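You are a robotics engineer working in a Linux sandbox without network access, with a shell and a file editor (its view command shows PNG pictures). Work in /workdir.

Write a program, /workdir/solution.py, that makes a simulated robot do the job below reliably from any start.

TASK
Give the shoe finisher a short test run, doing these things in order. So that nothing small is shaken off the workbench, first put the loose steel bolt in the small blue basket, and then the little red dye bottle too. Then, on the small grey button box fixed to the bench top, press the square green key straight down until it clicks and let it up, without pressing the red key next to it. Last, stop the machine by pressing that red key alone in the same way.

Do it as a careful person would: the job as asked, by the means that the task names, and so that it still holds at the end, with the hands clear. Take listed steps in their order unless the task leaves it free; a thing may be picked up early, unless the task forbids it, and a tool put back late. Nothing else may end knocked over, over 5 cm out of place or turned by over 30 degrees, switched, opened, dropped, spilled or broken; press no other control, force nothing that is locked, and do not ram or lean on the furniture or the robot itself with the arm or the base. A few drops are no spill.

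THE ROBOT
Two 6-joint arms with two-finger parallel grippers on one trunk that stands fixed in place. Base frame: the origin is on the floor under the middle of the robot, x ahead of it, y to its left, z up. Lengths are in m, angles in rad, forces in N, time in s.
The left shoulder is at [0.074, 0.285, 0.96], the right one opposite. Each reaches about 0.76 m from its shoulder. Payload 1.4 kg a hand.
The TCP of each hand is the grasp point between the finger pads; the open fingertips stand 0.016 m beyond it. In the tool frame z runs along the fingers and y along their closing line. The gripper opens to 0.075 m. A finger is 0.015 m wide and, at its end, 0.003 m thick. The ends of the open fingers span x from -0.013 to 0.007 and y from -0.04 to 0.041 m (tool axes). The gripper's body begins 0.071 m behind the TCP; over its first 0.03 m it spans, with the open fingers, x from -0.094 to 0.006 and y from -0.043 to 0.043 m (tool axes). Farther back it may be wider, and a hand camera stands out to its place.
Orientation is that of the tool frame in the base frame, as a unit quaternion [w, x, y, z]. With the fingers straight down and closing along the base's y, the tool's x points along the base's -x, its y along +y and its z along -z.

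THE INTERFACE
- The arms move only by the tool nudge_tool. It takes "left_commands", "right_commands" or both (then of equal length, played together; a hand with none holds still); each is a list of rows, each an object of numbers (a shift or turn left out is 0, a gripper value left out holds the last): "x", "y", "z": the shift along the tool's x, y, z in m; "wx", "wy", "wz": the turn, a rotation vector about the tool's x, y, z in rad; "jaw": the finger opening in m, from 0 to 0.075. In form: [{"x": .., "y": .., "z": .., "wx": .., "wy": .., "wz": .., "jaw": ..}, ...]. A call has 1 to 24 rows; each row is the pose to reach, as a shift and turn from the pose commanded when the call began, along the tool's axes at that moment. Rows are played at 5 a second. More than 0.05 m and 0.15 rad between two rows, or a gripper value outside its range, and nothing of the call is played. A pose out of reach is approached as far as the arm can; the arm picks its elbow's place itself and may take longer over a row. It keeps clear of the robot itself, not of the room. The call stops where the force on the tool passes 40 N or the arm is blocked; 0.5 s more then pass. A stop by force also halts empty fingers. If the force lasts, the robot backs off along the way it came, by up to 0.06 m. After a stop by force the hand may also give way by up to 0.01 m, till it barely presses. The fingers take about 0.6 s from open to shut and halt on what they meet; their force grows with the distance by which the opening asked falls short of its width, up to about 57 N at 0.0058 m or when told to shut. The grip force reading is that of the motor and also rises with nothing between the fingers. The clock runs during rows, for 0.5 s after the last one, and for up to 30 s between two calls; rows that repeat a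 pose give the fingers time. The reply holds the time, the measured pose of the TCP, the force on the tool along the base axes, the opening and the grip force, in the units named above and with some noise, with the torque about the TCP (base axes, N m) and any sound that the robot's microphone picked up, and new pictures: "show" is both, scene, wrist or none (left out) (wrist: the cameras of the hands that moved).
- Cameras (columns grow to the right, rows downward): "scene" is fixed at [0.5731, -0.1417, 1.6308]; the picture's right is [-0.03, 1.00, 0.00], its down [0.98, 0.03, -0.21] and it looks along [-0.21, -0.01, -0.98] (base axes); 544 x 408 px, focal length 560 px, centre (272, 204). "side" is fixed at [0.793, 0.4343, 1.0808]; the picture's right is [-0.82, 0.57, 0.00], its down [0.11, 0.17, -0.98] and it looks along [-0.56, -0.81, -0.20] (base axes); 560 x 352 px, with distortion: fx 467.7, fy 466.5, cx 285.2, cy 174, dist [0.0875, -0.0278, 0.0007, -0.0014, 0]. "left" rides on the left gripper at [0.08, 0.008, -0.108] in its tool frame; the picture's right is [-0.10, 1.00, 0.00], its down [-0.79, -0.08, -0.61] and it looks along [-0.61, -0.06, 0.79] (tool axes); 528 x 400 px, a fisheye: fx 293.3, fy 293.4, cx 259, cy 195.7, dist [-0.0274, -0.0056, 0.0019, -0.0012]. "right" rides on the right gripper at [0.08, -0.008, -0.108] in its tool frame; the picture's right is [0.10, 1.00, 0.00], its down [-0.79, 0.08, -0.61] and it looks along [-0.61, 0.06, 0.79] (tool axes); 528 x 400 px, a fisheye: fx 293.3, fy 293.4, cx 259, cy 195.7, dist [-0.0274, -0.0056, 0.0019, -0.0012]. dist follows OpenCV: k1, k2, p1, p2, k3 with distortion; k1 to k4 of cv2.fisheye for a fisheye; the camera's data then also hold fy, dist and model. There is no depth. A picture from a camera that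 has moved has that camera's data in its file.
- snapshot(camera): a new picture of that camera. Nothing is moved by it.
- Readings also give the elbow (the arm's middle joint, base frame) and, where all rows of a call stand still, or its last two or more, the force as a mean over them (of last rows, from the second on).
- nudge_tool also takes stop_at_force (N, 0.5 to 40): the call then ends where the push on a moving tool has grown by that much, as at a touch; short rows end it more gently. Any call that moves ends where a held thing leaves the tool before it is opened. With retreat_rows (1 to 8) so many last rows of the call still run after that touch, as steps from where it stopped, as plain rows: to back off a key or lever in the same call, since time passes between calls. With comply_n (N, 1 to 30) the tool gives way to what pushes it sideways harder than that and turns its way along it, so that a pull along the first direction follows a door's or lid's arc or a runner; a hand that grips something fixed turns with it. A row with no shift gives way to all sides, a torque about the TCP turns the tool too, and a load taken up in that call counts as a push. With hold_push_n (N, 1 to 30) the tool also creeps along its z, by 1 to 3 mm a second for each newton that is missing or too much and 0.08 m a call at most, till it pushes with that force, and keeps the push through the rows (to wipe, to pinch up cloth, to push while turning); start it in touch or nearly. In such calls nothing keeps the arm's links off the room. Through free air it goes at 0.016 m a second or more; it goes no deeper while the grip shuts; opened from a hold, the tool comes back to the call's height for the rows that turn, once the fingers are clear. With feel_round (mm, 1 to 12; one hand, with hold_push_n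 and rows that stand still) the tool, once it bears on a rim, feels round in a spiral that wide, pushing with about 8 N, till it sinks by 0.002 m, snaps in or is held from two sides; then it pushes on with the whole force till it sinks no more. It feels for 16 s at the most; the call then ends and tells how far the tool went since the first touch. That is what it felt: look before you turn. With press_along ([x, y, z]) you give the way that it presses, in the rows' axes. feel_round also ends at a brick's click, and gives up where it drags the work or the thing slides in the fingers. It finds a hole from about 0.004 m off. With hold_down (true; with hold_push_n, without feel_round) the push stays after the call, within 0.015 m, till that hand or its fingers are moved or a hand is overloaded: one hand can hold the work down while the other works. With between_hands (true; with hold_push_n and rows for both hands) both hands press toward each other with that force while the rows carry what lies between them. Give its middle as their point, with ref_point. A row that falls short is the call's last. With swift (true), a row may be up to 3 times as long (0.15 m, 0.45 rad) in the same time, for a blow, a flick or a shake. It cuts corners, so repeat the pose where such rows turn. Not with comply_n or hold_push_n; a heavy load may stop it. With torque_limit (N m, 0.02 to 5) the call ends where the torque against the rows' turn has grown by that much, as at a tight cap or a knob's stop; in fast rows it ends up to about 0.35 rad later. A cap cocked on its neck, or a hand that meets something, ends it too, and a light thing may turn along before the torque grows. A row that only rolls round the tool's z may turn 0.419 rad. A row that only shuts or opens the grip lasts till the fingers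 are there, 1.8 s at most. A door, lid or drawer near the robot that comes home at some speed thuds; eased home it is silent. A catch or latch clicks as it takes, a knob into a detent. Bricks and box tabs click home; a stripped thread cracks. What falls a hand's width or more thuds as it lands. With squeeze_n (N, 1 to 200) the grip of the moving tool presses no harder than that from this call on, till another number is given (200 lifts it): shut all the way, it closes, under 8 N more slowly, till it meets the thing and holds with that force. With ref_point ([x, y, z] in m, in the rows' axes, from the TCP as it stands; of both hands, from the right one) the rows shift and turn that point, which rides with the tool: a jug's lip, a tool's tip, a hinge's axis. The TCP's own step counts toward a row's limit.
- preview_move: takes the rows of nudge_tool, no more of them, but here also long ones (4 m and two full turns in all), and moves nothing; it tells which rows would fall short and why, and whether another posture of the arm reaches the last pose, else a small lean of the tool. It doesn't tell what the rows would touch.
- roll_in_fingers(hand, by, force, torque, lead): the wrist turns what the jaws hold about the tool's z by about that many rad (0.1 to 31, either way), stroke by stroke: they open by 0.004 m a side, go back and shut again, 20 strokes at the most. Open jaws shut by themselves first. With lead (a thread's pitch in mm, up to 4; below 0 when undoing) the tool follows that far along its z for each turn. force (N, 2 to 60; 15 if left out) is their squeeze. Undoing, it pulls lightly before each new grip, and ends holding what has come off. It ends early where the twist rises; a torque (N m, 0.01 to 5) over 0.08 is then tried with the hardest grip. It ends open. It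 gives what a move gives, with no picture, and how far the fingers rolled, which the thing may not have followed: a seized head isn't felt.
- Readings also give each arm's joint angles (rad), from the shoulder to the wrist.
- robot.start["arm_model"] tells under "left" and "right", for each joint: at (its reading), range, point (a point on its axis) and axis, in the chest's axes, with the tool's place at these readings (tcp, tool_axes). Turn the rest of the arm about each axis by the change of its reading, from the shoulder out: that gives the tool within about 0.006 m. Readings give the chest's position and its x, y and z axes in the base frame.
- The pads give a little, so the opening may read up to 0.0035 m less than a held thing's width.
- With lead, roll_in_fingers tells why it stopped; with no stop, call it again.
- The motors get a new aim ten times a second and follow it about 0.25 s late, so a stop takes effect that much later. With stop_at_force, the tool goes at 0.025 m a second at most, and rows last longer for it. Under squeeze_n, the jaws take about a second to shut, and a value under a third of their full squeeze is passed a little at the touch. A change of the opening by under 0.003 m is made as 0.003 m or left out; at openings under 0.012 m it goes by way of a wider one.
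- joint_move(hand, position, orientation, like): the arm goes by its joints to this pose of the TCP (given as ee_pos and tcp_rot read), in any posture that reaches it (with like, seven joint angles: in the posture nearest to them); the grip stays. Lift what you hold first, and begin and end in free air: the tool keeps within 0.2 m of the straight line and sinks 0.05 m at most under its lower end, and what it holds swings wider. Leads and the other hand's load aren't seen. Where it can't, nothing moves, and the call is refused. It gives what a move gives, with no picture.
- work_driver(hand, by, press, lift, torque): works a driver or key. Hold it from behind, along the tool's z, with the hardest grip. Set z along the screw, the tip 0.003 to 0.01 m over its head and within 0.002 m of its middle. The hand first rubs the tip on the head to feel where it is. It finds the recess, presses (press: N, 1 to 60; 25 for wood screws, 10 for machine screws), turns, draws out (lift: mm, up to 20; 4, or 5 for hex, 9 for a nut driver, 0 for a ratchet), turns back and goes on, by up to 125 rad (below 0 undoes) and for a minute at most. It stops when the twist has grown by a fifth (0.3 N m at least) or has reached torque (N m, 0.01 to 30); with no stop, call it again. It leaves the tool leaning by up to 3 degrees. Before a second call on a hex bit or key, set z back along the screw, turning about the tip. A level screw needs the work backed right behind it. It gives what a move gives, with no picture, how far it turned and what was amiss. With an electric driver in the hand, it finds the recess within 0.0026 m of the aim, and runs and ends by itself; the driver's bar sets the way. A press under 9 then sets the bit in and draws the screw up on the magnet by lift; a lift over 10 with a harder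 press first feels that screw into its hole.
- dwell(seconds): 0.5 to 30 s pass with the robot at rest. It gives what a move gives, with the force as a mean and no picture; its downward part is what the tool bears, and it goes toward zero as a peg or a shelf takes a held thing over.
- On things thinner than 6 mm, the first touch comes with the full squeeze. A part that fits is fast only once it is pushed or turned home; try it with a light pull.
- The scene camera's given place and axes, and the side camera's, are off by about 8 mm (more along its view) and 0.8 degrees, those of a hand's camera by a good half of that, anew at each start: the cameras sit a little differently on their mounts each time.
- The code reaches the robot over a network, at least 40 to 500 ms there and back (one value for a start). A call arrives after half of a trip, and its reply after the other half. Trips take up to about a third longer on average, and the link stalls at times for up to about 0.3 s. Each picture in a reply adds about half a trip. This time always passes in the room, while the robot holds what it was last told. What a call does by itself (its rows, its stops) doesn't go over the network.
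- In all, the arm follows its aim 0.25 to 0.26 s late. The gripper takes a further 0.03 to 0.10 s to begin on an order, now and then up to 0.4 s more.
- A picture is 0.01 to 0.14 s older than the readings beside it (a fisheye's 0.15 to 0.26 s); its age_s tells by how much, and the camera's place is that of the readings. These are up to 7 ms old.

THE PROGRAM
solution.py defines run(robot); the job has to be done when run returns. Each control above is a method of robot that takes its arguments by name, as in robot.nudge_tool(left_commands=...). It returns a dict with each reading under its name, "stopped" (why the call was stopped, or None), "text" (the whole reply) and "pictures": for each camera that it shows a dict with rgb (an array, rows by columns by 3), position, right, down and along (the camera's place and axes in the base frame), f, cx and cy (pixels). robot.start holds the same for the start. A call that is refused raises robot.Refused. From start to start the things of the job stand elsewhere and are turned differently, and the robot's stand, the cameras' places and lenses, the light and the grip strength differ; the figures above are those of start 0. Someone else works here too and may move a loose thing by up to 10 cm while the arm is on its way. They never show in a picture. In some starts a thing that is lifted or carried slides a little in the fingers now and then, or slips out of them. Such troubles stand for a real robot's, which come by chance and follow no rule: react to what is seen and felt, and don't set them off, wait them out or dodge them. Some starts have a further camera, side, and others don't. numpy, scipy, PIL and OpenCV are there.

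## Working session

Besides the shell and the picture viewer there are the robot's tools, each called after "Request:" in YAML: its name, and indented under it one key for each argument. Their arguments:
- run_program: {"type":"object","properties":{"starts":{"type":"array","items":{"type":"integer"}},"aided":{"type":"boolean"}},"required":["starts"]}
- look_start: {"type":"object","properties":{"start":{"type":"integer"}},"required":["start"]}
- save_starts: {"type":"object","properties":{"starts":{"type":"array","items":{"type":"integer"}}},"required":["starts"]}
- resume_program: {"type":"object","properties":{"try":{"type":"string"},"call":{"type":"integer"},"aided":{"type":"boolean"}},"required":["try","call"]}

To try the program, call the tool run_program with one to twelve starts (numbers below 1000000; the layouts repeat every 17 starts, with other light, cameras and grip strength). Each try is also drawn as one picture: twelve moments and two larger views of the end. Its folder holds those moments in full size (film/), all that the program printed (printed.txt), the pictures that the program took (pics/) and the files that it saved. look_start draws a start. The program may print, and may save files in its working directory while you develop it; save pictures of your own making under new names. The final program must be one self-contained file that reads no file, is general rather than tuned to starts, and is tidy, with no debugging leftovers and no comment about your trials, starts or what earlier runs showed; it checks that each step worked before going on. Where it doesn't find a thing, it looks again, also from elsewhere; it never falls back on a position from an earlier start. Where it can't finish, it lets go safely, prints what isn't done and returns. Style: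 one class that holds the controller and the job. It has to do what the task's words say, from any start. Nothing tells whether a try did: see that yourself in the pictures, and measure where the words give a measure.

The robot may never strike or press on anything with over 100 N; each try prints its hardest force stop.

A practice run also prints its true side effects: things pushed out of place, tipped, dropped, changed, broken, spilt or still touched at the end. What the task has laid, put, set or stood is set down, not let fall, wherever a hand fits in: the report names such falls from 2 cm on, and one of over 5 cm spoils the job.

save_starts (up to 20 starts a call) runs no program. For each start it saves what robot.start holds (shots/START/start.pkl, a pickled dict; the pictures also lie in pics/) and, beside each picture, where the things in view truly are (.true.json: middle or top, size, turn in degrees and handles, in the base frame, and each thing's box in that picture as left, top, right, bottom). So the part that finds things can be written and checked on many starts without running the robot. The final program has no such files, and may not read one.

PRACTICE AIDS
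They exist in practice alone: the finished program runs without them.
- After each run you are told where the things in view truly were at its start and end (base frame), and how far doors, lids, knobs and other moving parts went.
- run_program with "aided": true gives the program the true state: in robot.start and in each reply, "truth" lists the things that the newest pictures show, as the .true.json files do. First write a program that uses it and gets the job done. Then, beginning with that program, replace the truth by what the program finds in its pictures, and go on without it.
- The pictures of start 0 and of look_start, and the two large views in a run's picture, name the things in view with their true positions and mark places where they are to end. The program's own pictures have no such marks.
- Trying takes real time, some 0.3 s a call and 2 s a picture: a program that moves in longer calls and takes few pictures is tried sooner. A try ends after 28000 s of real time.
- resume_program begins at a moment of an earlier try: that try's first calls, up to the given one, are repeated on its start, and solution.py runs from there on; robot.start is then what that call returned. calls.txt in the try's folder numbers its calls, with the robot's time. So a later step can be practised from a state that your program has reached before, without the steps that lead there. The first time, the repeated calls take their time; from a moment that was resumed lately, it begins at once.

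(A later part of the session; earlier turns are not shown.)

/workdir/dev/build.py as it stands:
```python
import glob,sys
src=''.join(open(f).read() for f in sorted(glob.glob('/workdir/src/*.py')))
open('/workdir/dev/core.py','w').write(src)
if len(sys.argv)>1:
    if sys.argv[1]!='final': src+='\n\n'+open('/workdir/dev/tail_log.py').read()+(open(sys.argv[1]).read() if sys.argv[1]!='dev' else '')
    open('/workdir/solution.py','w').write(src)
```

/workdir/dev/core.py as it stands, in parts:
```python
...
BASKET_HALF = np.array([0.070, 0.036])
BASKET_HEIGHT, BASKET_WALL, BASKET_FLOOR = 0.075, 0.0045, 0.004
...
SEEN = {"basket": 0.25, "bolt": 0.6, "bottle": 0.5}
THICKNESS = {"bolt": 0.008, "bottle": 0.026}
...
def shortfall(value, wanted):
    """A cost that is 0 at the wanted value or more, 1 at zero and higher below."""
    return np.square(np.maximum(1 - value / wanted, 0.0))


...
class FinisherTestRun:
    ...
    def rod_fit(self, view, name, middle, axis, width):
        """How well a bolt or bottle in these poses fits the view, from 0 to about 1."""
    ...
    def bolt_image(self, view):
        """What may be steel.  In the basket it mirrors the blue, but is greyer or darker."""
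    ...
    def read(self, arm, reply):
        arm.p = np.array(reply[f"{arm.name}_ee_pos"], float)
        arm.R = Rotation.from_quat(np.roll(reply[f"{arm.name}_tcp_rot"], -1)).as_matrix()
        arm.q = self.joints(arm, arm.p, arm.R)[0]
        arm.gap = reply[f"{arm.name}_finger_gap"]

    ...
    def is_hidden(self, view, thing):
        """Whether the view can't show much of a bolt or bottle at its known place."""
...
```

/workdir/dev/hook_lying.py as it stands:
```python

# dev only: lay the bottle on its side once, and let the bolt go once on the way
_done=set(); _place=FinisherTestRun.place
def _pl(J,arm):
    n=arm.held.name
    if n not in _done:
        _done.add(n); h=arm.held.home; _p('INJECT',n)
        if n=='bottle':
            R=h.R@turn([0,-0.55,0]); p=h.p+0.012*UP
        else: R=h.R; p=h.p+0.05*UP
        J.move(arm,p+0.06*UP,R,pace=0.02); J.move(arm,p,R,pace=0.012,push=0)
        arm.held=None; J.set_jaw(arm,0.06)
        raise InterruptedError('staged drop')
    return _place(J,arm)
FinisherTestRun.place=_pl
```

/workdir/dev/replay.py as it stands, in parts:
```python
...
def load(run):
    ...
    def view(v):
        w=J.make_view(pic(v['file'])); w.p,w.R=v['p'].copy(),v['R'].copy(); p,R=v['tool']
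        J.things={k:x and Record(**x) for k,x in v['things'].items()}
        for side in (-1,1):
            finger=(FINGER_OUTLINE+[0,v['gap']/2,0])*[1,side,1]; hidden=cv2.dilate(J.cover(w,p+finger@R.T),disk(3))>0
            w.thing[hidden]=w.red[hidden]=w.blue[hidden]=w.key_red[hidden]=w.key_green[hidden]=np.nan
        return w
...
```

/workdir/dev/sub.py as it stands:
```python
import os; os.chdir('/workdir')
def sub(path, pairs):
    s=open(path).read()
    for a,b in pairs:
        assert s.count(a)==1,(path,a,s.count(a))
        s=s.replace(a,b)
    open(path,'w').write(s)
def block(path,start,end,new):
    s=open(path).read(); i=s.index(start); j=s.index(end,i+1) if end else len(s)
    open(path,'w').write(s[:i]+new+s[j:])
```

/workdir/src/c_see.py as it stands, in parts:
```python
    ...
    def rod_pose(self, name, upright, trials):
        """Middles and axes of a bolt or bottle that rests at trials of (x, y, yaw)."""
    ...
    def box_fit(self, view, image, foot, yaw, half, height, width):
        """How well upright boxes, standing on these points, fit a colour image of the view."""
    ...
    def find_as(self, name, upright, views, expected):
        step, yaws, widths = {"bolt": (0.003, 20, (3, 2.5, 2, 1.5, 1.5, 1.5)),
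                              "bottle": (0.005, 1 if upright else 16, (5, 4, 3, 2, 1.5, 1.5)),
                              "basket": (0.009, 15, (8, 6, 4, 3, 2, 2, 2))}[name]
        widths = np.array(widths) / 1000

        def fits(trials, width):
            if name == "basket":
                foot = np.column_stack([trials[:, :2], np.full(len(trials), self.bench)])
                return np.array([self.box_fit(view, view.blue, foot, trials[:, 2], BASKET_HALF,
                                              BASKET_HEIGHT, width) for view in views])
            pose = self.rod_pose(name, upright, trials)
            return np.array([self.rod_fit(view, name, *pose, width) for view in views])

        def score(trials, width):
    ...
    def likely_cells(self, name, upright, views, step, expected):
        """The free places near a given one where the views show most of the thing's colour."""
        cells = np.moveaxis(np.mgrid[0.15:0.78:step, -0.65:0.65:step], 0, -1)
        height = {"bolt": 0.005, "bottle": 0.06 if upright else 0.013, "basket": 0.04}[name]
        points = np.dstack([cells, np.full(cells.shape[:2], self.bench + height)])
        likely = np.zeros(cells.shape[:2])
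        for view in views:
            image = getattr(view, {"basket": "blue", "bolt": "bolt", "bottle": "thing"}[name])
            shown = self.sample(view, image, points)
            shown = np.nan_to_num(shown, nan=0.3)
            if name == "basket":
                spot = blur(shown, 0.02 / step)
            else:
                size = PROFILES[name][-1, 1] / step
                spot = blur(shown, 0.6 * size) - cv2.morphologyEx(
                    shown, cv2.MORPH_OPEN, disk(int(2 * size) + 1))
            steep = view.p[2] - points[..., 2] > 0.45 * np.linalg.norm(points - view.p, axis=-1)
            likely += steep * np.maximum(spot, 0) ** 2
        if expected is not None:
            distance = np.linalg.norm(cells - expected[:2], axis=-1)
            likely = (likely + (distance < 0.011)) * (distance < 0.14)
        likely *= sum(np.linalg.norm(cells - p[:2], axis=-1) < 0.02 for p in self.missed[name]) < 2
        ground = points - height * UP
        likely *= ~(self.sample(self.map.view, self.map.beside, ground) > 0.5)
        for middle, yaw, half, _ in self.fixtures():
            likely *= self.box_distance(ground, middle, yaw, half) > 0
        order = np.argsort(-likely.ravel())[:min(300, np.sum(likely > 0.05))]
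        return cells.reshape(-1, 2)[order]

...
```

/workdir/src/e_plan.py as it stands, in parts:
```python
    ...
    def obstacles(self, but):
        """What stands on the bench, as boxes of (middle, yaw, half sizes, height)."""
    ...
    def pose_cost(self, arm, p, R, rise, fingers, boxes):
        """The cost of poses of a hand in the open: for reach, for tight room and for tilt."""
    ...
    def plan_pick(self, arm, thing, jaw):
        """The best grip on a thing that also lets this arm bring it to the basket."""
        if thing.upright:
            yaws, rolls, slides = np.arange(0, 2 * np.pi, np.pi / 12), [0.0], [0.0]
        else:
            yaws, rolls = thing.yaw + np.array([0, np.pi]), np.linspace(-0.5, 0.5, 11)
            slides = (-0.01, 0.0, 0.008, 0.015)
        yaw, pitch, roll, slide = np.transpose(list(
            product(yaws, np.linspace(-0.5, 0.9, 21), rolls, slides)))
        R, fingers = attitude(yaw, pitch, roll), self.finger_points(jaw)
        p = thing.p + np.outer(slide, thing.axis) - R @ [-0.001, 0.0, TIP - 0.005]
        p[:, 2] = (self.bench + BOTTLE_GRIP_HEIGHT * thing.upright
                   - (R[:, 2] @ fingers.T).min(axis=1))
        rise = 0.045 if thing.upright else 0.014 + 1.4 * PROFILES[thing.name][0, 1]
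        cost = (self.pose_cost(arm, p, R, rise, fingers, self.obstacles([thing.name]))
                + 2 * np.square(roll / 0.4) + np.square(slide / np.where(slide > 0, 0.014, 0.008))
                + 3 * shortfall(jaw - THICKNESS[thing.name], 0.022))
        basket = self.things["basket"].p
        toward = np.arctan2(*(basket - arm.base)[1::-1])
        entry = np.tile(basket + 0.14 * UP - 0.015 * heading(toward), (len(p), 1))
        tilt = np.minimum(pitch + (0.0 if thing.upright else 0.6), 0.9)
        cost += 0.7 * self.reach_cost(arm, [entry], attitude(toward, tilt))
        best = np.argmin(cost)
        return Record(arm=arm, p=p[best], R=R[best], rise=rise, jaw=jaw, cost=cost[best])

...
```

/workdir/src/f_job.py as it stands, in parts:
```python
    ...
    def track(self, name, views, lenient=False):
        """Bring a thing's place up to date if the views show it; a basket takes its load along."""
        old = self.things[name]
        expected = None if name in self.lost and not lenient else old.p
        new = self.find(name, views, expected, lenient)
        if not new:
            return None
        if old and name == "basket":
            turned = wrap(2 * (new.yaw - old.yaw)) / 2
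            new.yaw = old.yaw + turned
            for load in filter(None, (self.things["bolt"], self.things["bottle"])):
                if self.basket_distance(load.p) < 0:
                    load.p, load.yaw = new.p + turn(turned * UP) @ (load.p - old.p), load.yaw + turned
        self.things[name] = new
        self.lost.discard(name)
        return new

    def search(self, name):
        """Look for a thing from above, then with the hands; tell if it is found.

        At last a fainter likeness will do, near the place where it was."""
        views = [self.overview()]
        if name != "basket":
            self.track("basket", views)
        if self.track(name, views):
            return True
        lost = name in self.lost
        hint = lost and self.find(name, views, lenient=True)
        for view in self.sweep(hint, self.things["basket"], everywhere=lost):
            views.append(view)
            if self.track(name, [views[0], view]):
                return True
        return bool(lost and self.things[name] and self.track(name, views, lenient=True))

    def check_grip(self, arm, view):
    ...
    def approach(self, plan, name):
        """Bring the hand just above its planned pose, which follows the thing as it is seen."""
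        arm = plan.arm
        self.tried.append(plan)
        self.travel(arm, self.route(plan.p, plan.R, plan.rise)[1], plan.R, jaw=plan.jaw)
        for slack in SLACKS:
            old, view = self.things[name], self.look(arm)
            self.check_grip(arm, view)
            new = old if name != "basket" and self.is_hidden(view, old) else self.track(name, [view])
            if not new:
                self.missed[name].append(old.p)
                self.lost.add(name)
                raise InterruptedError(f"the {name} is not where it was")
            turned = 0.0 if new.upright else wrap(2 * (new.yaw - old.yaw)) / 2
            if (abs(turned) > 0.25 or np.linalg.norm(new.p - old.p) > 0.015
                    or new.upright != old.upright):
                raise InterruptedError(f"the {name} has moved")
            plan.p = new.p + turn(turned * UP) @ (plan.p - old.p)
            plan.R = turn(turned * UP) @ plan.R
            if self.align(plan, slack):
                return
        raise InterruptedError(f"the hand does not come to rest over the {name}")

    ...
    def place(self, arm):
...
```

View /workdir/view/m.png

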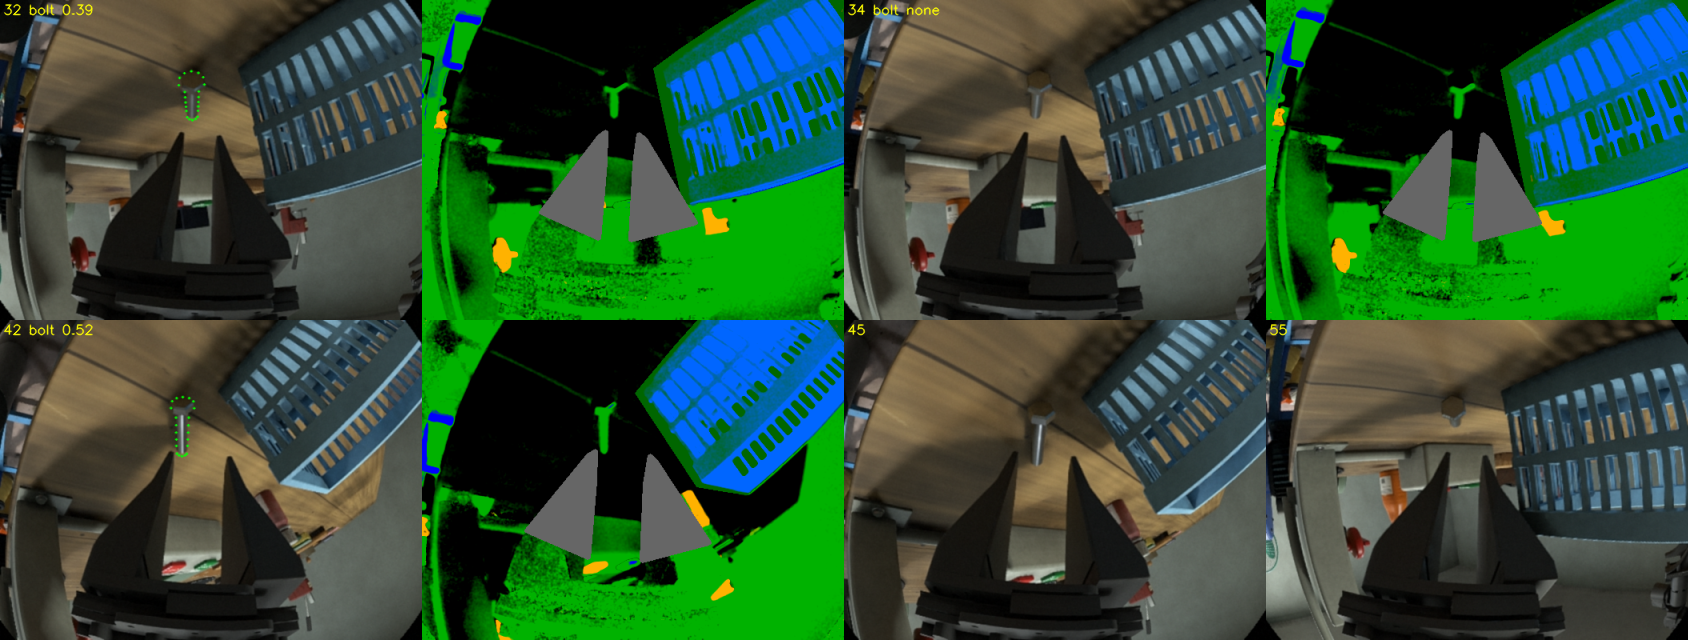

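```bash
cd /workdir && cat > dev/tthere.py <<'E'
import sys; sys.path.insert(0,'/workdir/dev')
from replay import *
P=[];A=[]
for a in sys.argv[1:]:
    for d in sorted(glob.glob(f'/workdir/runs/{a}*')):
        run=d.split('/')[-1]
        try: J,V,view,S=load(run)
        except Exception as e: continue
        L=open(d+'/log.txt').read().splitlines(); ns={int(L[i-1].split('#')[1].split()[0]) for i,l in enumerate(L) if 'find bolt 1' in l and ' look ' in L[i-1]}
        for v in V:
            if v['n'] not in ns or not v['things']['bolt'] or 'bolt' not in v['truth']: continue
            w=view(v); b=J.things['bolt']; w.bolt=J.bolt_image(w)
            if J.is_hidden(w,b): continue
            off=v['keys']['green']-v['truth']['green bench button']['centre']; e=np.linalg.norm((b.p-v['truth']['bolt']['centre']-off)[:2])
            sh=np.array([[0,0,0]]+[[x,y,0] for x in (-.002,.002) for y in (-.002,.002)])
            s=J.rod_fit(w,'bolt',b.p+sh,np.tile(b.axis,(5,1)),0.003)
            (P if e<0.015 else A).append((round(float(s[0]),2),round(float(s.max()),2),run,v['n'],int(1e3*e),int(1e3*(v['tool'][0][2]-v['bench']))))
print(len(P),'present low'); [print(' ',x) for x in sorted(P)[:14]]
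print(len(A),'absent high'); [print(' ',x) for x in sorted(A)[::-1][:14]]
E
python dev/tthere.py 011 013 014 015 016 007 008
```

```text
133 present low
  (0.24, 0.28, '016_start3', 55, 6, 42)
  (0.32, 0.36, '011_start51', 31, 10, 180)
  (0.36, 0.53, '016_start3', 124, 3, 163)
  (0.39, 0.39, '015_start0', 36, 2, 41)
  (0.4, 0.4, '015_start0', 41, 13, 166)
  (0.4, 0.45, '011_start51', 73, 12, 30)
  (0.42, 0.46, '016_start0', 36, 2, 165)
  (0.43, 0.58, '011_start51', 71, 6, 50)
  (0.46, 0.47, '011_start56', 22, 1, 38)
  (0.46, 0.56, '016_start3', 34, 1, 42)
  (0.47, 0.6, '016_start3', 30, 4, 168)
  (0.47, 0.66, '015_start2', 13, 3, 42)
  (0.48, 0.64, '011_start51', 69, 6, 58)
  (0.49, 0.52, '007_start9', 21, 0, 43)
21 absent high
  (0.56, 0.57, '011_start51', 75, 18, 29)
  (0.22, 0.25, '016_start3', 138, 107, 164)
  (0.21, 0.21, '011_start22', 46, 231, 169)
  (0.13, 0.19, '016_start3', 146, 98, 164)
  (0.08, 0.12, '011_start22', 52, 231, 159)
  (0.07, 0.29, '016_start3', 132, 109, 162)
  (0.02, 0.32, '016_start3', 83, 272, 163)
  (-0.0, 0.01, '016_start0', 12, 78, 42)
  (-0.0, 0.0, '013_start22', 12, 86, 44)
  (0.0, 0.0, '011_start56', 12, 83, 43)
  (0.0, 0.0, '011_start51', 12, 113, 42)
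  (-0.0, 0.0, '011_start22', 12, 76, 46)
  (0.0, 0.0, '011_start14', 52, 173, 167)
  (0.0, 0.0, '011_start14', 13, 199, 42)
```

```bash
cd /workdir && python - <<'E'
import sys; sys.path.insert(0,'dev')
from sub import sub, block
sub('src/c_see.py',[
('''        def fits(trials, width):
            if name == "basket":
                foot = np.column_stack([trials[:, :2], np.full(len(trials), self.bench)])
                return np.array([self.box_fit(view, view.blue, foot, trials[:, 2], BASKET_HALF,
                                              BASKET_HEIGHT, width) for view in views])
            pose = self.rod_pose(name, upright, trials)
            return np.array([self.rod_fit(view, name, *pose, width) for view in views])
''','''        missed = self.missed[name] if expected is None else []

        def fits(trials, width):
            if name == "basket":
                foot = np.column_stack([trials[:, :2], np.full(len(trials), self.bench)])
                each = [self.box_fit(view, view.blue, foot, trials[:, 2], BASKET_HALF,
                                     BASKET_HEIGHT, width) for view in views]
            else:
                pose = self.rod_pose(name, upright, trials)
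                each = [self.rod_fit(view, name, *pose, width) for view in views]
            misses = sum(np.linalg.norm(trials[:, :2] - p[:2], axis=1) < 0.03 for p in missed)
            return np.array(each) - 0.08 * misses
'''),
('''        widths = np.array(widths) / 1000

        missed''','''        widths = np.array(widths) / 1000
        missed'''),
('''        likely *= sum(np.linalg.norm(cells - p[:2], axis=-1) < 0.02 for p in self.missed[name]) < 2
''','')])
sub('src/e_plan.py',[
('''        cost = (self.pose_cost(arm, p, R, rise, fingers, self.obstacles([thing.name]))
                + 2 * np.square(roll / 0.4) + np.square(slide / np.where(slide > 0, 0.014, 0.008))
                + 3 * shortfall(jaw - THICKNESS[thing.name], 0.022))
''','''        thickness = THICKNESS[thing.name]
        tip_height = (jaw + thickness) / 2 * np.sin(roll)  # of the upper finger, once it is shut
        cost = (self.pose_cost(arm, p, R, rise, fingers, self.obstacles([thing.name]))
                + np.square(2.5 * tip_height / thickness) + 3 * shortfall(jaw - thickness, 0.022)
                + np.square(slide / np.where(slide > 0, 0.014, 0.008)))
''')])
sub('src/f_job.py',[
('''        return bool(lost and self.things[name] and self.track(name, views, lenient=True))
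''','''        self.missed[name].clear()
        return bool(lost and self.track(name, views, lenient=True))

    def follow(self, name, view):
        """The thing as a close view shows it, or None if it is gone.

        A bolt or bottle counts as unmoved while it is hidden or shows faintly at its place."""
        old = self.things[name]
        if name == "basket":
            return self.track(name, [view])
        if self.is_hidden(view, old):
            return old
        new = self.track(name, [view])
        faint = self.rod_fit(view, name, old.p[None], old.axis[None], 0.003)[0] > SEEN[name] / 2
        return new or (old if faint else None)
'''),
('''        At last a fainter likeness will do, near the place where it was."""''','''        At last a fainter likeness will do, to be checked as the hand comes close."""'''),
('''        expected = None if name in self.lost and not lenient else old.p
''','''        expected = None if name in self.lost else old.p
'''),
('''            new = old if name != "basket" and self.is_hidden(view, old) else self.track(name, [view])
''','''            new = self.follow(name, view)
''')])
E
python dev/build.py dev/hook_lying.py; cd dev; python tplan.py | cut -d'|' -f2 | tr '\n' '|' | sed 's/  */ /g'; cat tplan2.py
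```

```text
bol r 0.3 [ 3. 19. 0.]j30> 1.2 [-26. 6. 0.] f 4 z15 c4 |bol r 0.1 [43. 7. 0.]j30> 1.1 [83. -2. -3.] f 6 z18 c4 |bol l 0.7 [36. 7. 0.]j30> 1.0 [-9. 2. -0.] f 5 z15 c4 |bol r 2.2 [46. 11. 6.]j30> 1.1 [5. 2. 3.] f 4 z16 c4 |bol l 1.1 [-70. 23. 6.]j30> 1.9 [-42. 27. 4.] f 9 z19 c4 |bol r 1.1 [50. 11. -6.]j30> 0.9 [-31. 1. -4.] f 4 z17 c4 |bol l 0.0 [-106. 3. 0.]j30> 2.7 [-26. 28. -5.] f 6 z24 c3 |bol l 0.0 [29. 3. 0.]j30> 1.8 [-40. 21. -3.] f 8 z20 c4 |bol l 0.1 [-130. -13. 0.]j30> 1.5 [-59. 7. 6.] f 5 z18 c4 |bol l 1.0 [-94. 23. 0.]j30> 1.3 [-43. 18. 0.] f 8 z18 c4 |bol l 0.0 [-113. -1. 0.]j30> 1.4 [-148. 5. 10.] f 6 z17 c4 |bol l 0.0 [-3. -1. 0.]j30> 1.5 [-19. 11. -3.] f 6 z16 c3 |bol l 0.1 [ 82. -13. 0.]j30> 1.0 [-101. -1. 1.] f 3 z13 c4 |bol l 0.0 [82. -1. 0.]j30> 1.1 [-44. 8. -0.] f 5 z17 c4 |bol l 0.0 [75. -1. 0.]j30> 2.4 [ 64. 2. -12.] f11 z18 c4 |bol r 2.1 [ 72. 7. -11.]j18> 1.1 [ 98. -0. -10.] f 8 z19 c5 |bol l 0.0 [-128. -1. 0.]j30> 5.0 [ 58. -5. -18.] f17 z27 c3 |import sys; sys.path.insert(0,'/workdir/dev')
from tplan import *
import copy
rng=np.random.default_rng(int(sys.argv[1])); N=int(sys.argv[2]); which=sys.argv[3].split(',')
def edge_ok(J,p,m):
    g,r=J.keys['green'],J.keys['red']; al=unit(r-g); aw=np.cross(UP,al); aw*=np.sign(aw@r); return (p-r)@aw>-.295+m
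def foot(J,th):
    half=BASKET_HALF if th.name=='basket' else np.array([.013,.013]) if th.upright else np.array([.023,.007])
    c=np.array([(a,b) for a in np.linspace(-1,1,7) for b in np.linspace(-1,1,5)])
    P=th.p+c*half@heading(th.yaw+np.array([0,np.pi/2])); P[:,2]=.74; return P
bad=0;tot=0;cs=[]
for s in range(17):
    J0=setup(s)
    for k in range(N):
        J=copy.copy(J0); J.things=copy.deepcopy(J0.things); n=which[k%len(which)]; th=J.things[n]; p0=th.p.copy()
        while 1:
            th.p=p0+rng.uniform(.04,.1)*heading(np.array(rng.uniform(0,7)))
            if n=='bolt': th.yaw=rng.uniform(0,7); (th.p,),(th.axis,)=J.rod_pose(n,False,np.array([[*th.p[:2],th.yaw]]))
            P=foot(J,th)
            if J.clearance(P,J.obstacles([n]))>.012 and all(edge_ok(J,p,.005) for p in P): break
        o=go(J); c=[float(x) for x in __import__('re').findall(r'(?:[lr]|>) +(\d+\.\d) ',o)]; tot+=1; cs.append(c[:4])
        if max(c[:4])>7.5: bad+=1; print(s,n,(1e3*th.p[:2]) if 0 else 1e3*(P.mean(0)[:2]),o[:o.index('|red')])
print(bad,tot)
```

```bash
cd /workdir && python - <<'E'
import sys; sys.path.insert(0,'dev')
from sub import sub, block
sub('src/f_job.py',[
('''        return bool(lost and self.track(name, views, lenient=True))
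''','''        return lost and any(self.track(name, views, lenient) for lenient in (False, True))
'''),
('''        At last a fainter likeness will do, to be checked as the hand comes close."""''','''        At last a fainter likeness will do, near the place where it was."""'''),
('''        expected = None if name in self.lost else old.p
''','''        expected = old.p if old and (lenient or name not in self.lost) else None
''')])
E
python dev/build.py dev/hook_lying.py
```

```text
(no output)
```

Request:
run_program:
  starts: [3,15]
  aided: true

```text
start 3: the program ran to its end; ended at 300 s after 184 calls; force stops 0; side effects: none; picture: runs/017_start3/film.png
truly, at the start (base frame, m): bolt middle [0.488, -0.12, 0.746], turned -44.0 degrees; small basket middle [0.379, -0.093, 0.777], turned 98.0 degrees; small dye bottle middle [0.52, 0.056, 0.776], turned 90.0 degrees; green bench button middle [0.609, 0.007, 0.793], slid to -0.0 (shut 0.0, open 0.005); red bench button middle [0.609, -0.047, 0.793], slid to -0.0 (shut 0.0, open 0.005); bottle cap middle [0.52, 0.056, 0.808], turned 90.0 degrees; red isolator switch middle [0.645, -0.149, 0.84], turned to 90.0 degrees (shut 0.0, open 90.0)
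truly, at the end (base frame, m): bolt middle [0.355, -0.095, 0.75], turned -104.0 degrees; small basket middle [0.379, -0.093, 0.777], turned 98.0 degrees; small dye bottle middle [0.395, -0.092, 0.759], turned 128.0 degrees; green bench button middle [0.609, 0.007, 0.793], slid to -0.0 (shut 0.0, open 0.005); red bench button middle [0.609, -0.047, 0.793], slid to -0.0 (shut 0.0, open 0.005); bottle cap middle [0.371, -0.112, 0.761], turned 128.0 degrees
truly, parts that move: green bench button slides from 0 (shut) to 5 (open) mm: -0 at the start, -0 to 5 on the way, -0 at the end; red bench button slides from 0 (shut) to 5 (open) mm: -0 at the start, -0 to 5 on the way, -0 at the end; red isolator switch turns from 0 (shut) to 90 (open) degrees: 90 at the start, 90 to 90 on the way, 90 at the end; top narrow drawer slides from 0 (shut) to 270 (open) mm: 0 at the start, 0 to 0 on the way, 0 at the end; second narrow drawer slides from 0 (shut) to 270 (open) mm: 0 at the start, 0 to 0 on the way, 0 at the end; sole heel turns from 0 (shut) to 50 (open) degrees: 0 at the start, 0 to 0 on the way, 0 at the end; sole waist turns from 0 (shut) to 50 (open) degrees: -0 at the start, -0 to -0 on the way, -0 at the end; sole ball turns from 0 (shut) to 50 (open) degrees: 0 at the start, 0 to 0 on the way, 0 at the end
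Trying again: staged drop.
Trying again: the bottle has left the fingers.
Trying again: staged drop.
Trying again: stopped in row 8 (right hand): the held thing left the tool; the commanded pose is now the measured one.
Trying again: stopped in row 8 (left hand): the held thing left the tool; the commanded pose is now the measured one.
Trying again: the hand does not come to rest over the bottle.

start 15: the program ran to its end; ended at 265 s after 164 calls; force stops 0; side effects: none; picture: runs/017_start15/film.png
truly, at the start (base frame, m): bolt middle [0.469, -0.061, 0.746], turned -18.0 degrees; small basket middle [0.533, -0.111, 0.777], turned -1.0 degrees; small dye bottle middle [0.485, 0.03, 0.776], turned 90.0 degrees; green bench button middle [0.609, -0.093, 0.793], slid to -0.0 (shut 0.0, open 0.005); red bench button middle [0.609, -0.147, 0.793], slid to -0.0 (shut 0.0, open 0.005); bottle cap middle [0.485, 0.03, 0.808], turned 90.0 degrees; red isolator switch middle [0.645, -0.249, 0.84], turned to 90.0 degrees (shut 0.0, open 90.0)
truly, at the end (base frame, m): bolt middle [0.563, -0.098, 0.75], turned -163.0 degrees; small basket middle [0.537, -0.113, 0.777], turned -5.0 degrees; small dye bottle middle [0.519, -0.111, 0.757], turned -8.0 degrees; green bench button middle [0.609, -0.093, 0.793], slid to -0.0 (shut 0.0, open 0.005); red bench button middle [0.609, -0.147, 0.793], slid to -0.0 (shut 0.0, open 0.005); bottle cap middle [0.515, -0.142, 0.757], turned -8.0 degrees; red isolator switch middle [0.645, -0.249, 0.84], turned to 90.0 degrees (shut 0.0, open 90.0)
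truly, parts that move: green bench button slides from 0 (shut) to 5 (open) mm: -0 at the start, -0 to 5 on the way, -0 at the end; red bench button slides from 0 (shut) to 5 (open) mm: -0 at the start, -0 to 5 on the way, -0 at the end; red isolator switch turns from 0 (shut) to 90 (open) degrees: 90 at the start, 90 to 90 on the way, 90 at the end; top narrow drawer slides from 0 (shut) to 270 (open) mm: 0 at the start, 0 to 0 on the way, 0 at the end; sole heel turns from 0 (shut) to 50 (open) degrees: 0 at the start, 0 to 0 on the way, 0 at the end; sole waist turns from 0 (shut) to 50 (open) degrees: -0 at the start, -0 to -0 on the way, -0 at the end; second narrow drawer slides from 0 (shut) to 270 (open) mm: 0 at the start, 0 to 0 on the way, 0 at the end; sole ball turns from 0 (shut) to 50 (open) degrees: 0 at the start, 0 to 0 on the way, 0 at the end
Trying again: staged drop.
Trying again: staged drop.
Trying again: this grip does not get the bottle into the basket.
Trying again: stopped in row 9 (right hand): the held thing left the tool; the commanded pose is now the measured one.
```

```bash
cd /workdir && python dev/summ.py 017; awk '/INJECT bottle/{f=1} f' runs/017_start3/log.txt | sed -n '1,78p' | grep -v 'look\|grip' | cut -c1-135; echo ======; awk '/INJECT bottle/{f=1} f' runs/017_start15/log.txt | grep -B9 -A3 'left the tool' | cut -c1-135
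```

```text
017_start15 |16 PICK bolt r2.1 gap6.5 |44 SEARCH bolt |48 PICK bolt l2.8 gap6.5 |66 PLACE left l6.3 |88 PICK bottle r0.5 gap25.3 |114 SEARCH bottle |118 PICK bottle l0.1 gap24.8 |136 PLACE left |136 PUT_BACK left <place this grip does not get the bottle into the basket> |151 SEARCH bottle |154 PICK bottle r0.2 gap24.8 !105 stopped in row 9 (right ha <pick stopped in row 9 (right hand): the held thing left > |175 SEARCH bottle |178 PICK bottle r1.0 gap25.0 |198 PLACE right r4.5 |225 PRESS_KEY green r1.0 nk nk nk !148 click |245 PRESS_KEY red r0.7 nk nk nk !160 click |262 WITHDRAW |265.5 cpu 19
017_start3 |16 PICK bolt r2.1 gap6.4 |43 SEARCH bolt |47 PICK bolt r4.1 gap6.4 |64 PLACE right r1.2 |85 PICK bottle l0.2 gap24.8 !68 stopped in row 9 (left hand <pick the bottle has left the fingers> |106 SEARCH bottle |110 PICK bottle l0.0 gap24.9 |139 SEARCH bottle |142 PICK bottle r0.6 gap24.8 !101 stopped in row 8 (right ha <pick stopped in row 8 (right hand): the held thing left > |165 SEARCH bottle |169 PICK bottle l0.4 gap24.8 !114 stopped in row 8 (left han <pick stopped in row 8 (left hand): the held thing left t> |189 SEARCH bottle |193 PICK bottle l1.6 <pick the hand does not come to rest over the bottle> |213 PICK bottle r1.7 gap25.2 |235 PLACE right r6.4 |254 PRESS_KEY green l1.0 nk !170 click |275 PRESS_KEY red r0.9 !179 click |297 WITHDRAW |300.4 cpu 19
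 127.8 INJECT bottle
 130.9   #83 move l [454.3  63.2  88.8] err [-1.6  0.6 -0. ] 0.5d Fz -2.0 gap 24.8
 133.3   #84 move l [454.3  63.2  28.8] err [ 1.1 -1.7  5. ] 0.5d push 0 F [0.0, 0.6, 2.7] dq [ 3.3 10.1  3.  -5.6  5.2 -0.3] gap 24.8
 134.7   #85 jaw 0.06 gap 0.0598 0.1
 136.8   #86 move l [455.7  61.3  91. ] err [ 2.5 -2.2  5. ] 0.9d Fz -1.7 gap 59.8
 138.6   #87 move l [429.   60.6 165. ] err [ 0.7 -1.   0.8] 0.4d Fz -2.0 gap 59.8
 138.6 SEARCH bottle
 142.0   #88 move l [250.  419.9 258.1] err [-1.8  0.7 -0.9] 0.7d Fz -2.5 gap 59.8
 142.0   find basket 1 0.99 [375.1 -85.7] 8  off 0.0
 142.0   find bottle 1 0.83 [477.4  66.2] 181  
 142.0 PICK bottle
 142.0 APPROACH bottle right cost 0.6 [ 0.8 31.5  0. ] rise 32 0.054
 146.8   #90 move r [438.2  65.7 165. ] err [ 0.1 -5.  -3.5] 0.9d Fz 0.3 gap 53.5
 146.8   find bottle 1 0.72 [481.   65.9] 181  off 3.6
 149.6   #92 move r [474.4  65.8  49.5] err [3.4 1.6 1.2] 0.6d Fz 1.9 gap 53.5
 149.6   find bottle 1 0.76 [479.1  65.7] 181  off 1.9
 151.2   #94 move r [472.5  65.6  49.5] err [ 0.9  1.1 -4.9] 0.4d Fz -1.4 gap 53.5
 151.2   find bottle 1 0.76 [478.3  65.9] 180  off 0.8
 153.3   #96 move r [471.7  65.9  17.3] err [0.8 3.2 4.4] 0.7d push 0 F [-0.3, 0.4, 1.6] dq [-1.9  4.7  7.6 -2.4  5.5  6. ] gap 53.5
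 154.7   #97 move r [471.7  65.9  12.3] err [1.3 1.3 4.9] 0.8d push 0 F [0.6, 3.0, 3.2] dq [ 1.4 13.5 -8.8  8.9  6.   5.9] gap 53.6
 156.3   #98 move r [471.7  65.9   7.3] err [0.9 2.2 9.8] 0.6d push 0 F [-3.9, -3.9, 4.2] dq [ -0.3  18.1   3.9 -12.3   5.3   3.4] gap 
 159.6   #100 jaw 0.0 gap 0.0248 17.1
 162.1    !! 101 nudge_tool stopped in row 8 (right hand): the held thing left the tool; the commanded pose is now the measured one Non
 162.1 EXC pick stopped in row 8 (right hand): the held thing left the tool; the commanded pose is now the measured one
 165.4   #103 move r [458.1  72.5 165. ] err [-0.5  3.2  6.4] 1.3d Fz -1.2 gap 0.0
 165.4 SEARCH bottle
 169.4   #104 move r [ 250.  -420.1  258.1] err [-1.9  1.4  1.9] 0.6d Fz -2.9 gap 0.0
 169.4   find basket 1 0.99 [375.1 -85.6] 8  off 0.0
 169.4   find bottle 1 0.83 [489.5  67.5] 179  
 169.4 PICK bottle
 169.4 APPROACH bottle left cost 0.4 [-1.  15.5  0. ] rise 32 0.054
 173.7   #106 move l [469.9  67.8 165. ] err [-0.1  0.3 -1. ] 0.1d Fz -0.5 gap 53.8
 173.7   find bottle 1 0.68 [492.7  66.9] 179  off 3.3
 176.4   #108 move l [488.8  66.9  49.5] err [-1.6  0.7 -0. ] 0.1d Fz 1.4 gap 53.8
 176.4   find bottle 1 0.59 [490.7  67.4] 179  off 2.1
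 178.7   #110 move l [486.8  67.5  17.3] err [-1.6  0.3  0. ] 0.4d push 0 F [-4.2, 2.2, 3.8] dq [ 0.5  1.2 -1.6 -5.3 -0.6  4.9] gap 53.
 180.1   #111 move l [486.8  67.5  12.3] err [-1.6  0.3  4.7] 0.4d push 0 F [-1.1, -0.9, 5.1] dq [  0.5   9.9   1.6 -17.3  -0.6   4.9] 
 183.6   #113 jaw 0.0 gap 0.0248 18.0
 186.1    !! 114 nudge_tool stopped in row 8 (left hand): the held thing left the tool; the commanded pose is now the measured one None
 186.1 EXC pick stopped in row 8 (left hand): the held thing left the tool; the commanded pose is now the measured one
 189.2   #116 move l [477.   67.8 165. ] err [ 0.9 -0.7  0.7] 0.2d Fz -1.7 gap 0.0
 189.2 SEARCH bottle
 192.6   #117 move l [250.  419.9 258.1] err [-1.9 -2.1  2.2] 0.5d Fz -1.3 gap 0.0
 192.6   find basket 1 0.99 [375.2 -85.7] 8  off 0.1
 192.6   find bottle 1 0.82 [498.3  67.3] 178  
 192.6 PICK bottle
 192.6 APPROACH bottle left cost 1.6 [-2.  43.5  0. ] rise 32 0.054
 196.9   #119 move l [443.5  69.2 165. ] err [1.  0.1 0.8] 0.6d Fz -0.2 gap 53.9
 196.9   find bottle 1 0.47 [504.   66.5] -3  off 5.8
 199.9   #121 move l [495.7  67.   48.6] err [ 2.5 -2.9  3.4] 0.9d Fz 1.5 gap 53.9
 199.9   find bottle 1 0.41 [496.   65.5] 179  off 8.0
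 201.4   #123 move l [487.7  65.5  48.6] err [ 1.1 -0.1 -1.4] 0.4d Fz -2.1 gap 53.9
 201.4   find bottle 1 0.41 [497.3  66.2] 178  off 1.4
 203.0   #125 move l [489.   66.5  48.6] err [ 0.1 -0.8  0.8] 0.4d Fz -1.3 gap 53.9
 203.0   find bottle 1 0.40 [507.   66.6] 179  off 9.7
 204.5   #127 move l [498.7  66.8  48.6] err [ 1.8 -2.7  1.9] 0.8d Fz 0.4 gap 53.9
 204.5   find bottle 1 0.43 [496.3  66.3] 180  off 10.6
 206.1   #129 move l [488.   66.3  48.6] err [ 0.1  0.7 -0.4] 0.4d Fz -2.2 gap 53.9
 206.1   find bottle 1 0.40 [508.4  66.4] 178  off 12.1
 207.6   #131 move l [500.1  66.7  48.6] err [0.5 0.3 2.6] 0.3d Fz 0.7 gap 53.9
 207.6   find bottle 1 0.42 [495.1  66.2] 180  off 13.3
 209.2   #133 move l [486.8  66.3  48.6] err [-3.1  1.7 -4.1] 0.9d Fz -1.8 gap 53.9
 209.2 EXC pick the hand does not come to rest over the bottle
 211.2   #134 move l [483.7  68.   91. ] err [ 0.5  0.5 -0.7] 0.2d Fz -2.1 gap 53.9
======
 161.7   #98 look r cc 0.71  d [-0.4 -1.1 -0.1] tip 34.4
 161.7   find bottle 1 0.71 [438.8  11.7] 182  off 1.8
 163.3   #99 move r [434.2  11.6  49.6] err [-1.6 -1.8 -3.5] 0.6d Fz 1.5 gap 54.5
 163.3   #100 look r cc 0.70  d [ 0.2  0.2 -0.3] tip 28.2
 163.3   find bottle 1 0.65 [435.6  11.3] 182  off 3.2
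 165.4   #101 move r [431.   11.2  17.4] err [-2.  -1.4 -0. ] 0.6d push 0 F [-2.9, -1.4, 3.2] dq [-0.2  1.9 -3.6 -5.7  2.2  6.3] gap 54
 166.8   #102 move r [431.   11.2  12.4] err [-2.  -1.5  5. ] 0.6d push 0 F [-3.9, -3.0, 3.7] dq [ -0.   11.3  -0.8 -17.9   2.2   6.5] 
 166.8   #103 look r cc 0.67  d [ 1.1 -1.3 -0.1] tip -0.2
 170.5   #104 jaw 0.0 gap 0.0248 17.2
 173.2    !! 105 nudge_tool stopped in row 9 (right hand): the held thing left the tool; the commanded pose is now the measured one Non
 173.2 EXC pick stopped in row 9 (right hand): the held thing left the tool; the commanded pose is now the measured one
 175.0 SEARCH bottle
 178.5   #107 move r [ 250.  -420.1  248.6] err [ 0.8 -1.  -1.8] 0.8d Fz -1.1 gap 0.0
 178.5   find basket 1 0.99 [ 532.9 -122.5] 85  off 0.1
```

```bash
cd /workdir && ls && wc -l src/* && cat dev/hook_slide.py && cat dev/build.py
```

```text
ckpt
dev
pics
runs
shots
solution.py
src
start0
view
  127 src/a_head.py
   20 src/b_init.py
  504 src/c_see.py
  195 src/d_arm.py
  164 src/e_plan.py
  303 src/f_job.py
 1313 total

# dev only: the bottle is held higher than believed; the scene picture shows no keys
BOTTLE_GRIP_HEIGHT=0.064
_done=set(); _cg=FinisherTestRun.check_grip; _fk=FinisherTestRun.find_keys
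def _c(J,arm,view):
    if arm.held and arm.held.name=='bottle' and not _done:
        _done.add(1); arm.held.p=arm.held.p+0.024*arm.held.up; _p('INJECT slide')
    return _cg(J,arm,view)
def _f(J,view):
    r=view.fisheye and _fk(J,view); _p('find_keys',r,J.bench,r and 1e3*J.keys['green']); return r
FinisherTestRun.check_grip=_c; FinisherTestRun.find_keys=_f
import glob,sys
src=''.join(open(f).read() for f in sorted(glob.glob('/workdir/src/*.py')))
open('/workdir/dev/core.py','w').write(src)
if len(sys.argv)>1:
    if sys.argv[1]!='final': src+='\n\n'+open('/workdir/dev/tail_log.py').read()+(open(sys.argv[1]).read() if sys.argv[1]!='dev' else '')
    open('/workdir/solution.py','w').write(src)
```

```bash
cd /workdir && cat src/a_head.py src/b_init.py
```

```text
"""Test run of the shoe finisher.

The bolt and then the dye bottle are set down in the basket; then the green key and the
red key are pressed until each clicks.

The arms' readings are some millimetres and degrees off, so the job is steered by sight.
The scene camera's picture of the bench top serves as a map.  Each picture of a hand camera
is matched to the map's wood grain, which tells where that hand truly is.  Things are found
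by fitting the outline of their known shape to the pictures.  All places are in the map's
frame unless they are called readings; lengths are in m and angles in rad.
"""
from contextlib import suppress
from itertools import chain, product
from types import SimpleNamespace as Record

import cv2
import numpy as np
from scipy.spatial.transform import Rotation

UP = np.array([0.0, 0.0, 1.0])

# The things.  Round ones are lists of (distance from the head or foot, radius).
PROFILES = {
    "bolt": np.array([(0.0, 0.007), (0.003, 0.007), (0.011, 0.004), (0.018, 0.004),
                      (0.025, 0.004), (0.032, 0.004), (0.039, 0.004), (0.046, 0.004)]),
    "bottle": np.array([(0.0, 0.013), (0.012, 0.013), (0.024, 0.013), (0.036, 0.013),
                        (0.047, 0.013), (0.062, 0.012), (0.069, 0.012), (0.076, 0.012)]),
}
BOTTLE_SHOULDER = 0.053  # where the red body ends
BOTTLE_BODY = np.array([(d, 0.013) for d in np.linspace(0.0, BOTTLE_SHOULDER, 7)])
BASKET_HALF = np.array([0.070, 0.036])
BASKET_HEIGHT, BASKET_WALL, BASKET_FLOOR = 0.075, 0.0045, 0.004
KEY_SPACING, KEY_SIDE, KEY_HEIGHT, KEY_LEVEL = 0.054, 0.0205, 0.0055, 0.0535
# The machine's parts: place from the red key (along the keys, across), half sizes, height.
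FIXTURES = ((-0.027, 0.007, (0.055, 0.035), 0.050), (0.075, 0.007, (0.047, 0.009), 0.018),
            (0.16, 0.085, (0.042, 0.100), 0.170), (0.105, 0.036, (0.018, 0.025), 0.125))

# How they are handled: least fit to count as seen, thickness, squeeze (N), openings.
SEEN = {"basket": 0.25, "bolt": 0.6, "bottle": 0.5}
THICKNESS = {"bolt": 0.008, "bottle": 0.026}
SQUEEZE = {"bolt": 35, "bottle": 18}
JAWS_TO_PICK = {"bolt": (0.030, 0.018), "bottle": (0.054, 0.038)}
JAW_TO_RELEASE = {"bolt": 0.014, "bottle": 0.033}
BOTTLE_GRIP_HEIGHT = 0.040
TRAVEL_HEIGHT, VIEWING_HEIGHT = 0.165, 0.21
WORST_COST = 15  # of a plan that is still carried out
SLACKS = (1, 1, 1, 1.3, 1.7, 2.2, 3)  # how closely the hand has to be aligned, look by look
KEY_FORCES = (9, 14, 20, 26, 32)

# The hand.  The outline is (x, thickness, z) of a finger as its camera sees it.
TIP, JAW_WIDE, JAW_EMPTY = 0.016, 0.075, 0.0035
FINGER_OUTLINE = np.array([(7.5, 20.4, -46.8), (7.5, 6.3, -12.6), (7.5, 3.1, 7.2),
                           (6.9, 3.2, 9.2), (9.7, 0.0, 9.2), (-10.1, 0.0, 8.2),
                           (-34.7, 0.0, -28.8)]) / 1000
HAND_BODY = np.array(
    [(x, y, -0.060) for x in np.linspace(0.01, -0.094, 7) for y in np.linspace(-0.047, 0.047, 5)]
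    + [(x, y, z) for x, z in ((0.045, -0.10), (0.075, -0.092), (0.11, -0.092), (0.11, -0.125))
       for y in (-0.026, 0.0, 0.026)]
    + list(product((0.0, -0.09), (-0.04, 0.04), (-0.11, -0.15, -0.19))))

# The arm: its six moving joints, their dead play and their stiffness (N m per rad).
ARM_BASE, SHOULDER_OUT = np.array([0.06, 0.3, 0.0]), 0.02
LINKS, WRIST = np.array([0.264, 0.252, 0.074]), np.array([-0.0438, 0.0, -0.166])
JOINT_LIMITS = np.array([(-2.5, -1.53, 0.0, -1.29, -1.5, -2.05),
                         (2.5, 2.05, 2.8, 1.77, 1.5, 2.05)])
JOINT_PLAY = np.array([0.0025, 0.012, 0.0065, 0.0035, 0.0025, 0.003])
JOINT_STIFFNESS = np.array([80.0, 80.0, 80.0, 40.0, 10.0, 10.0])

MAP_STEP, MAP_CORNER, MAP_CELLS = 0.0015, np.array([0.05, -0.8]), (620, 1070)


def unit(v):
    return v / (np.linalg.norm(v, axis=-1, keepdims=True) + 1e-12)


def dot(a, b):
    return np.sum(a * b, axis=-1)


def wrap(angle):
    return (angle + np.pi) % (2 * np.pi) - np.pi


def heading(yaw):
    """The level unit vector of a compass angle."""
    return np.stack([np.cos(yaw), np.sin(yaw), np.zeros_like(yaw)], axis=-1)


def turn(vector):
    return Rotation.from_rotvec(vector).as_matrix()


def turn_vector(matrix):
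    return Rotation.from_matrix(matrix).as_rotvec()


def attitude(yaw, pitch=0.0, roll=0.0):
    """Tool axes with the fingers down, pitched toward the yaw and rolled about it."""
    angles = np.stack(np.broadcast_arrays(yaw, roll, np.pi - pitch), axis=-1)
    return Rotation.from_euler("ZXY", angles).as_matrix()


def shortfall(value, wanted):
    """A cost that is 0 at the wanted value or more, 1 at zero and higher below."""
    return np.square(np.maximum(1 - value / wanted, 0.0))


def cheapest(plans):
    return min(plans, key=lambda plan: plan.cost)


def blur(image, sigma):
    return cv2.GaussianBlur(image, (0, 0), sigma)


def masked_blur(image, mask, sigma):
    return blur(image * mask, sigma) / (blur(mask, sigma) + 1e-5)


def disk(radius):
    return cv2.getStructuringElement(cv2.MORPH_ELLIPSE, (2 * radius + 1,) * 2)


def ramp(x, low, high):
    return np.clip((x - low) / (high - low), 0.0, 1.0)


class FinisherTestRun:
    """The controller of the two arms and their cameras, and the job itself.

    A setback that is worth another try raises InterruptedError; the end of all tries
    raises RuntimeError."""

    def __init__(self, robot):
        self.robot = robot
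        self.random = np.random.default_rng(0)
        self.arms = [self.make_arm(name, side) for name, side in (("left", 1), ("right", -1))]
        self.bench = max(arm.p[2] for arm in self.arms) - 0.25  # a guess, till it is measured
        self.map = self.keys = None
        self.things = dict.fromkeys(SEEN)  # where each was last seen
        self.lost = set(SEEN)  # those that have to be searched for
        self.missed = {name: [] for name in SEEN}  # where a closer look did not show them
        self.tried = []  # the plans that were begun
        self.to_do = {"bolt": "put the bolt in the basket",
                      "bottle": "put the dye bottle in the basket",
                      "green": "press the green key", "red": "press the red key"}
```

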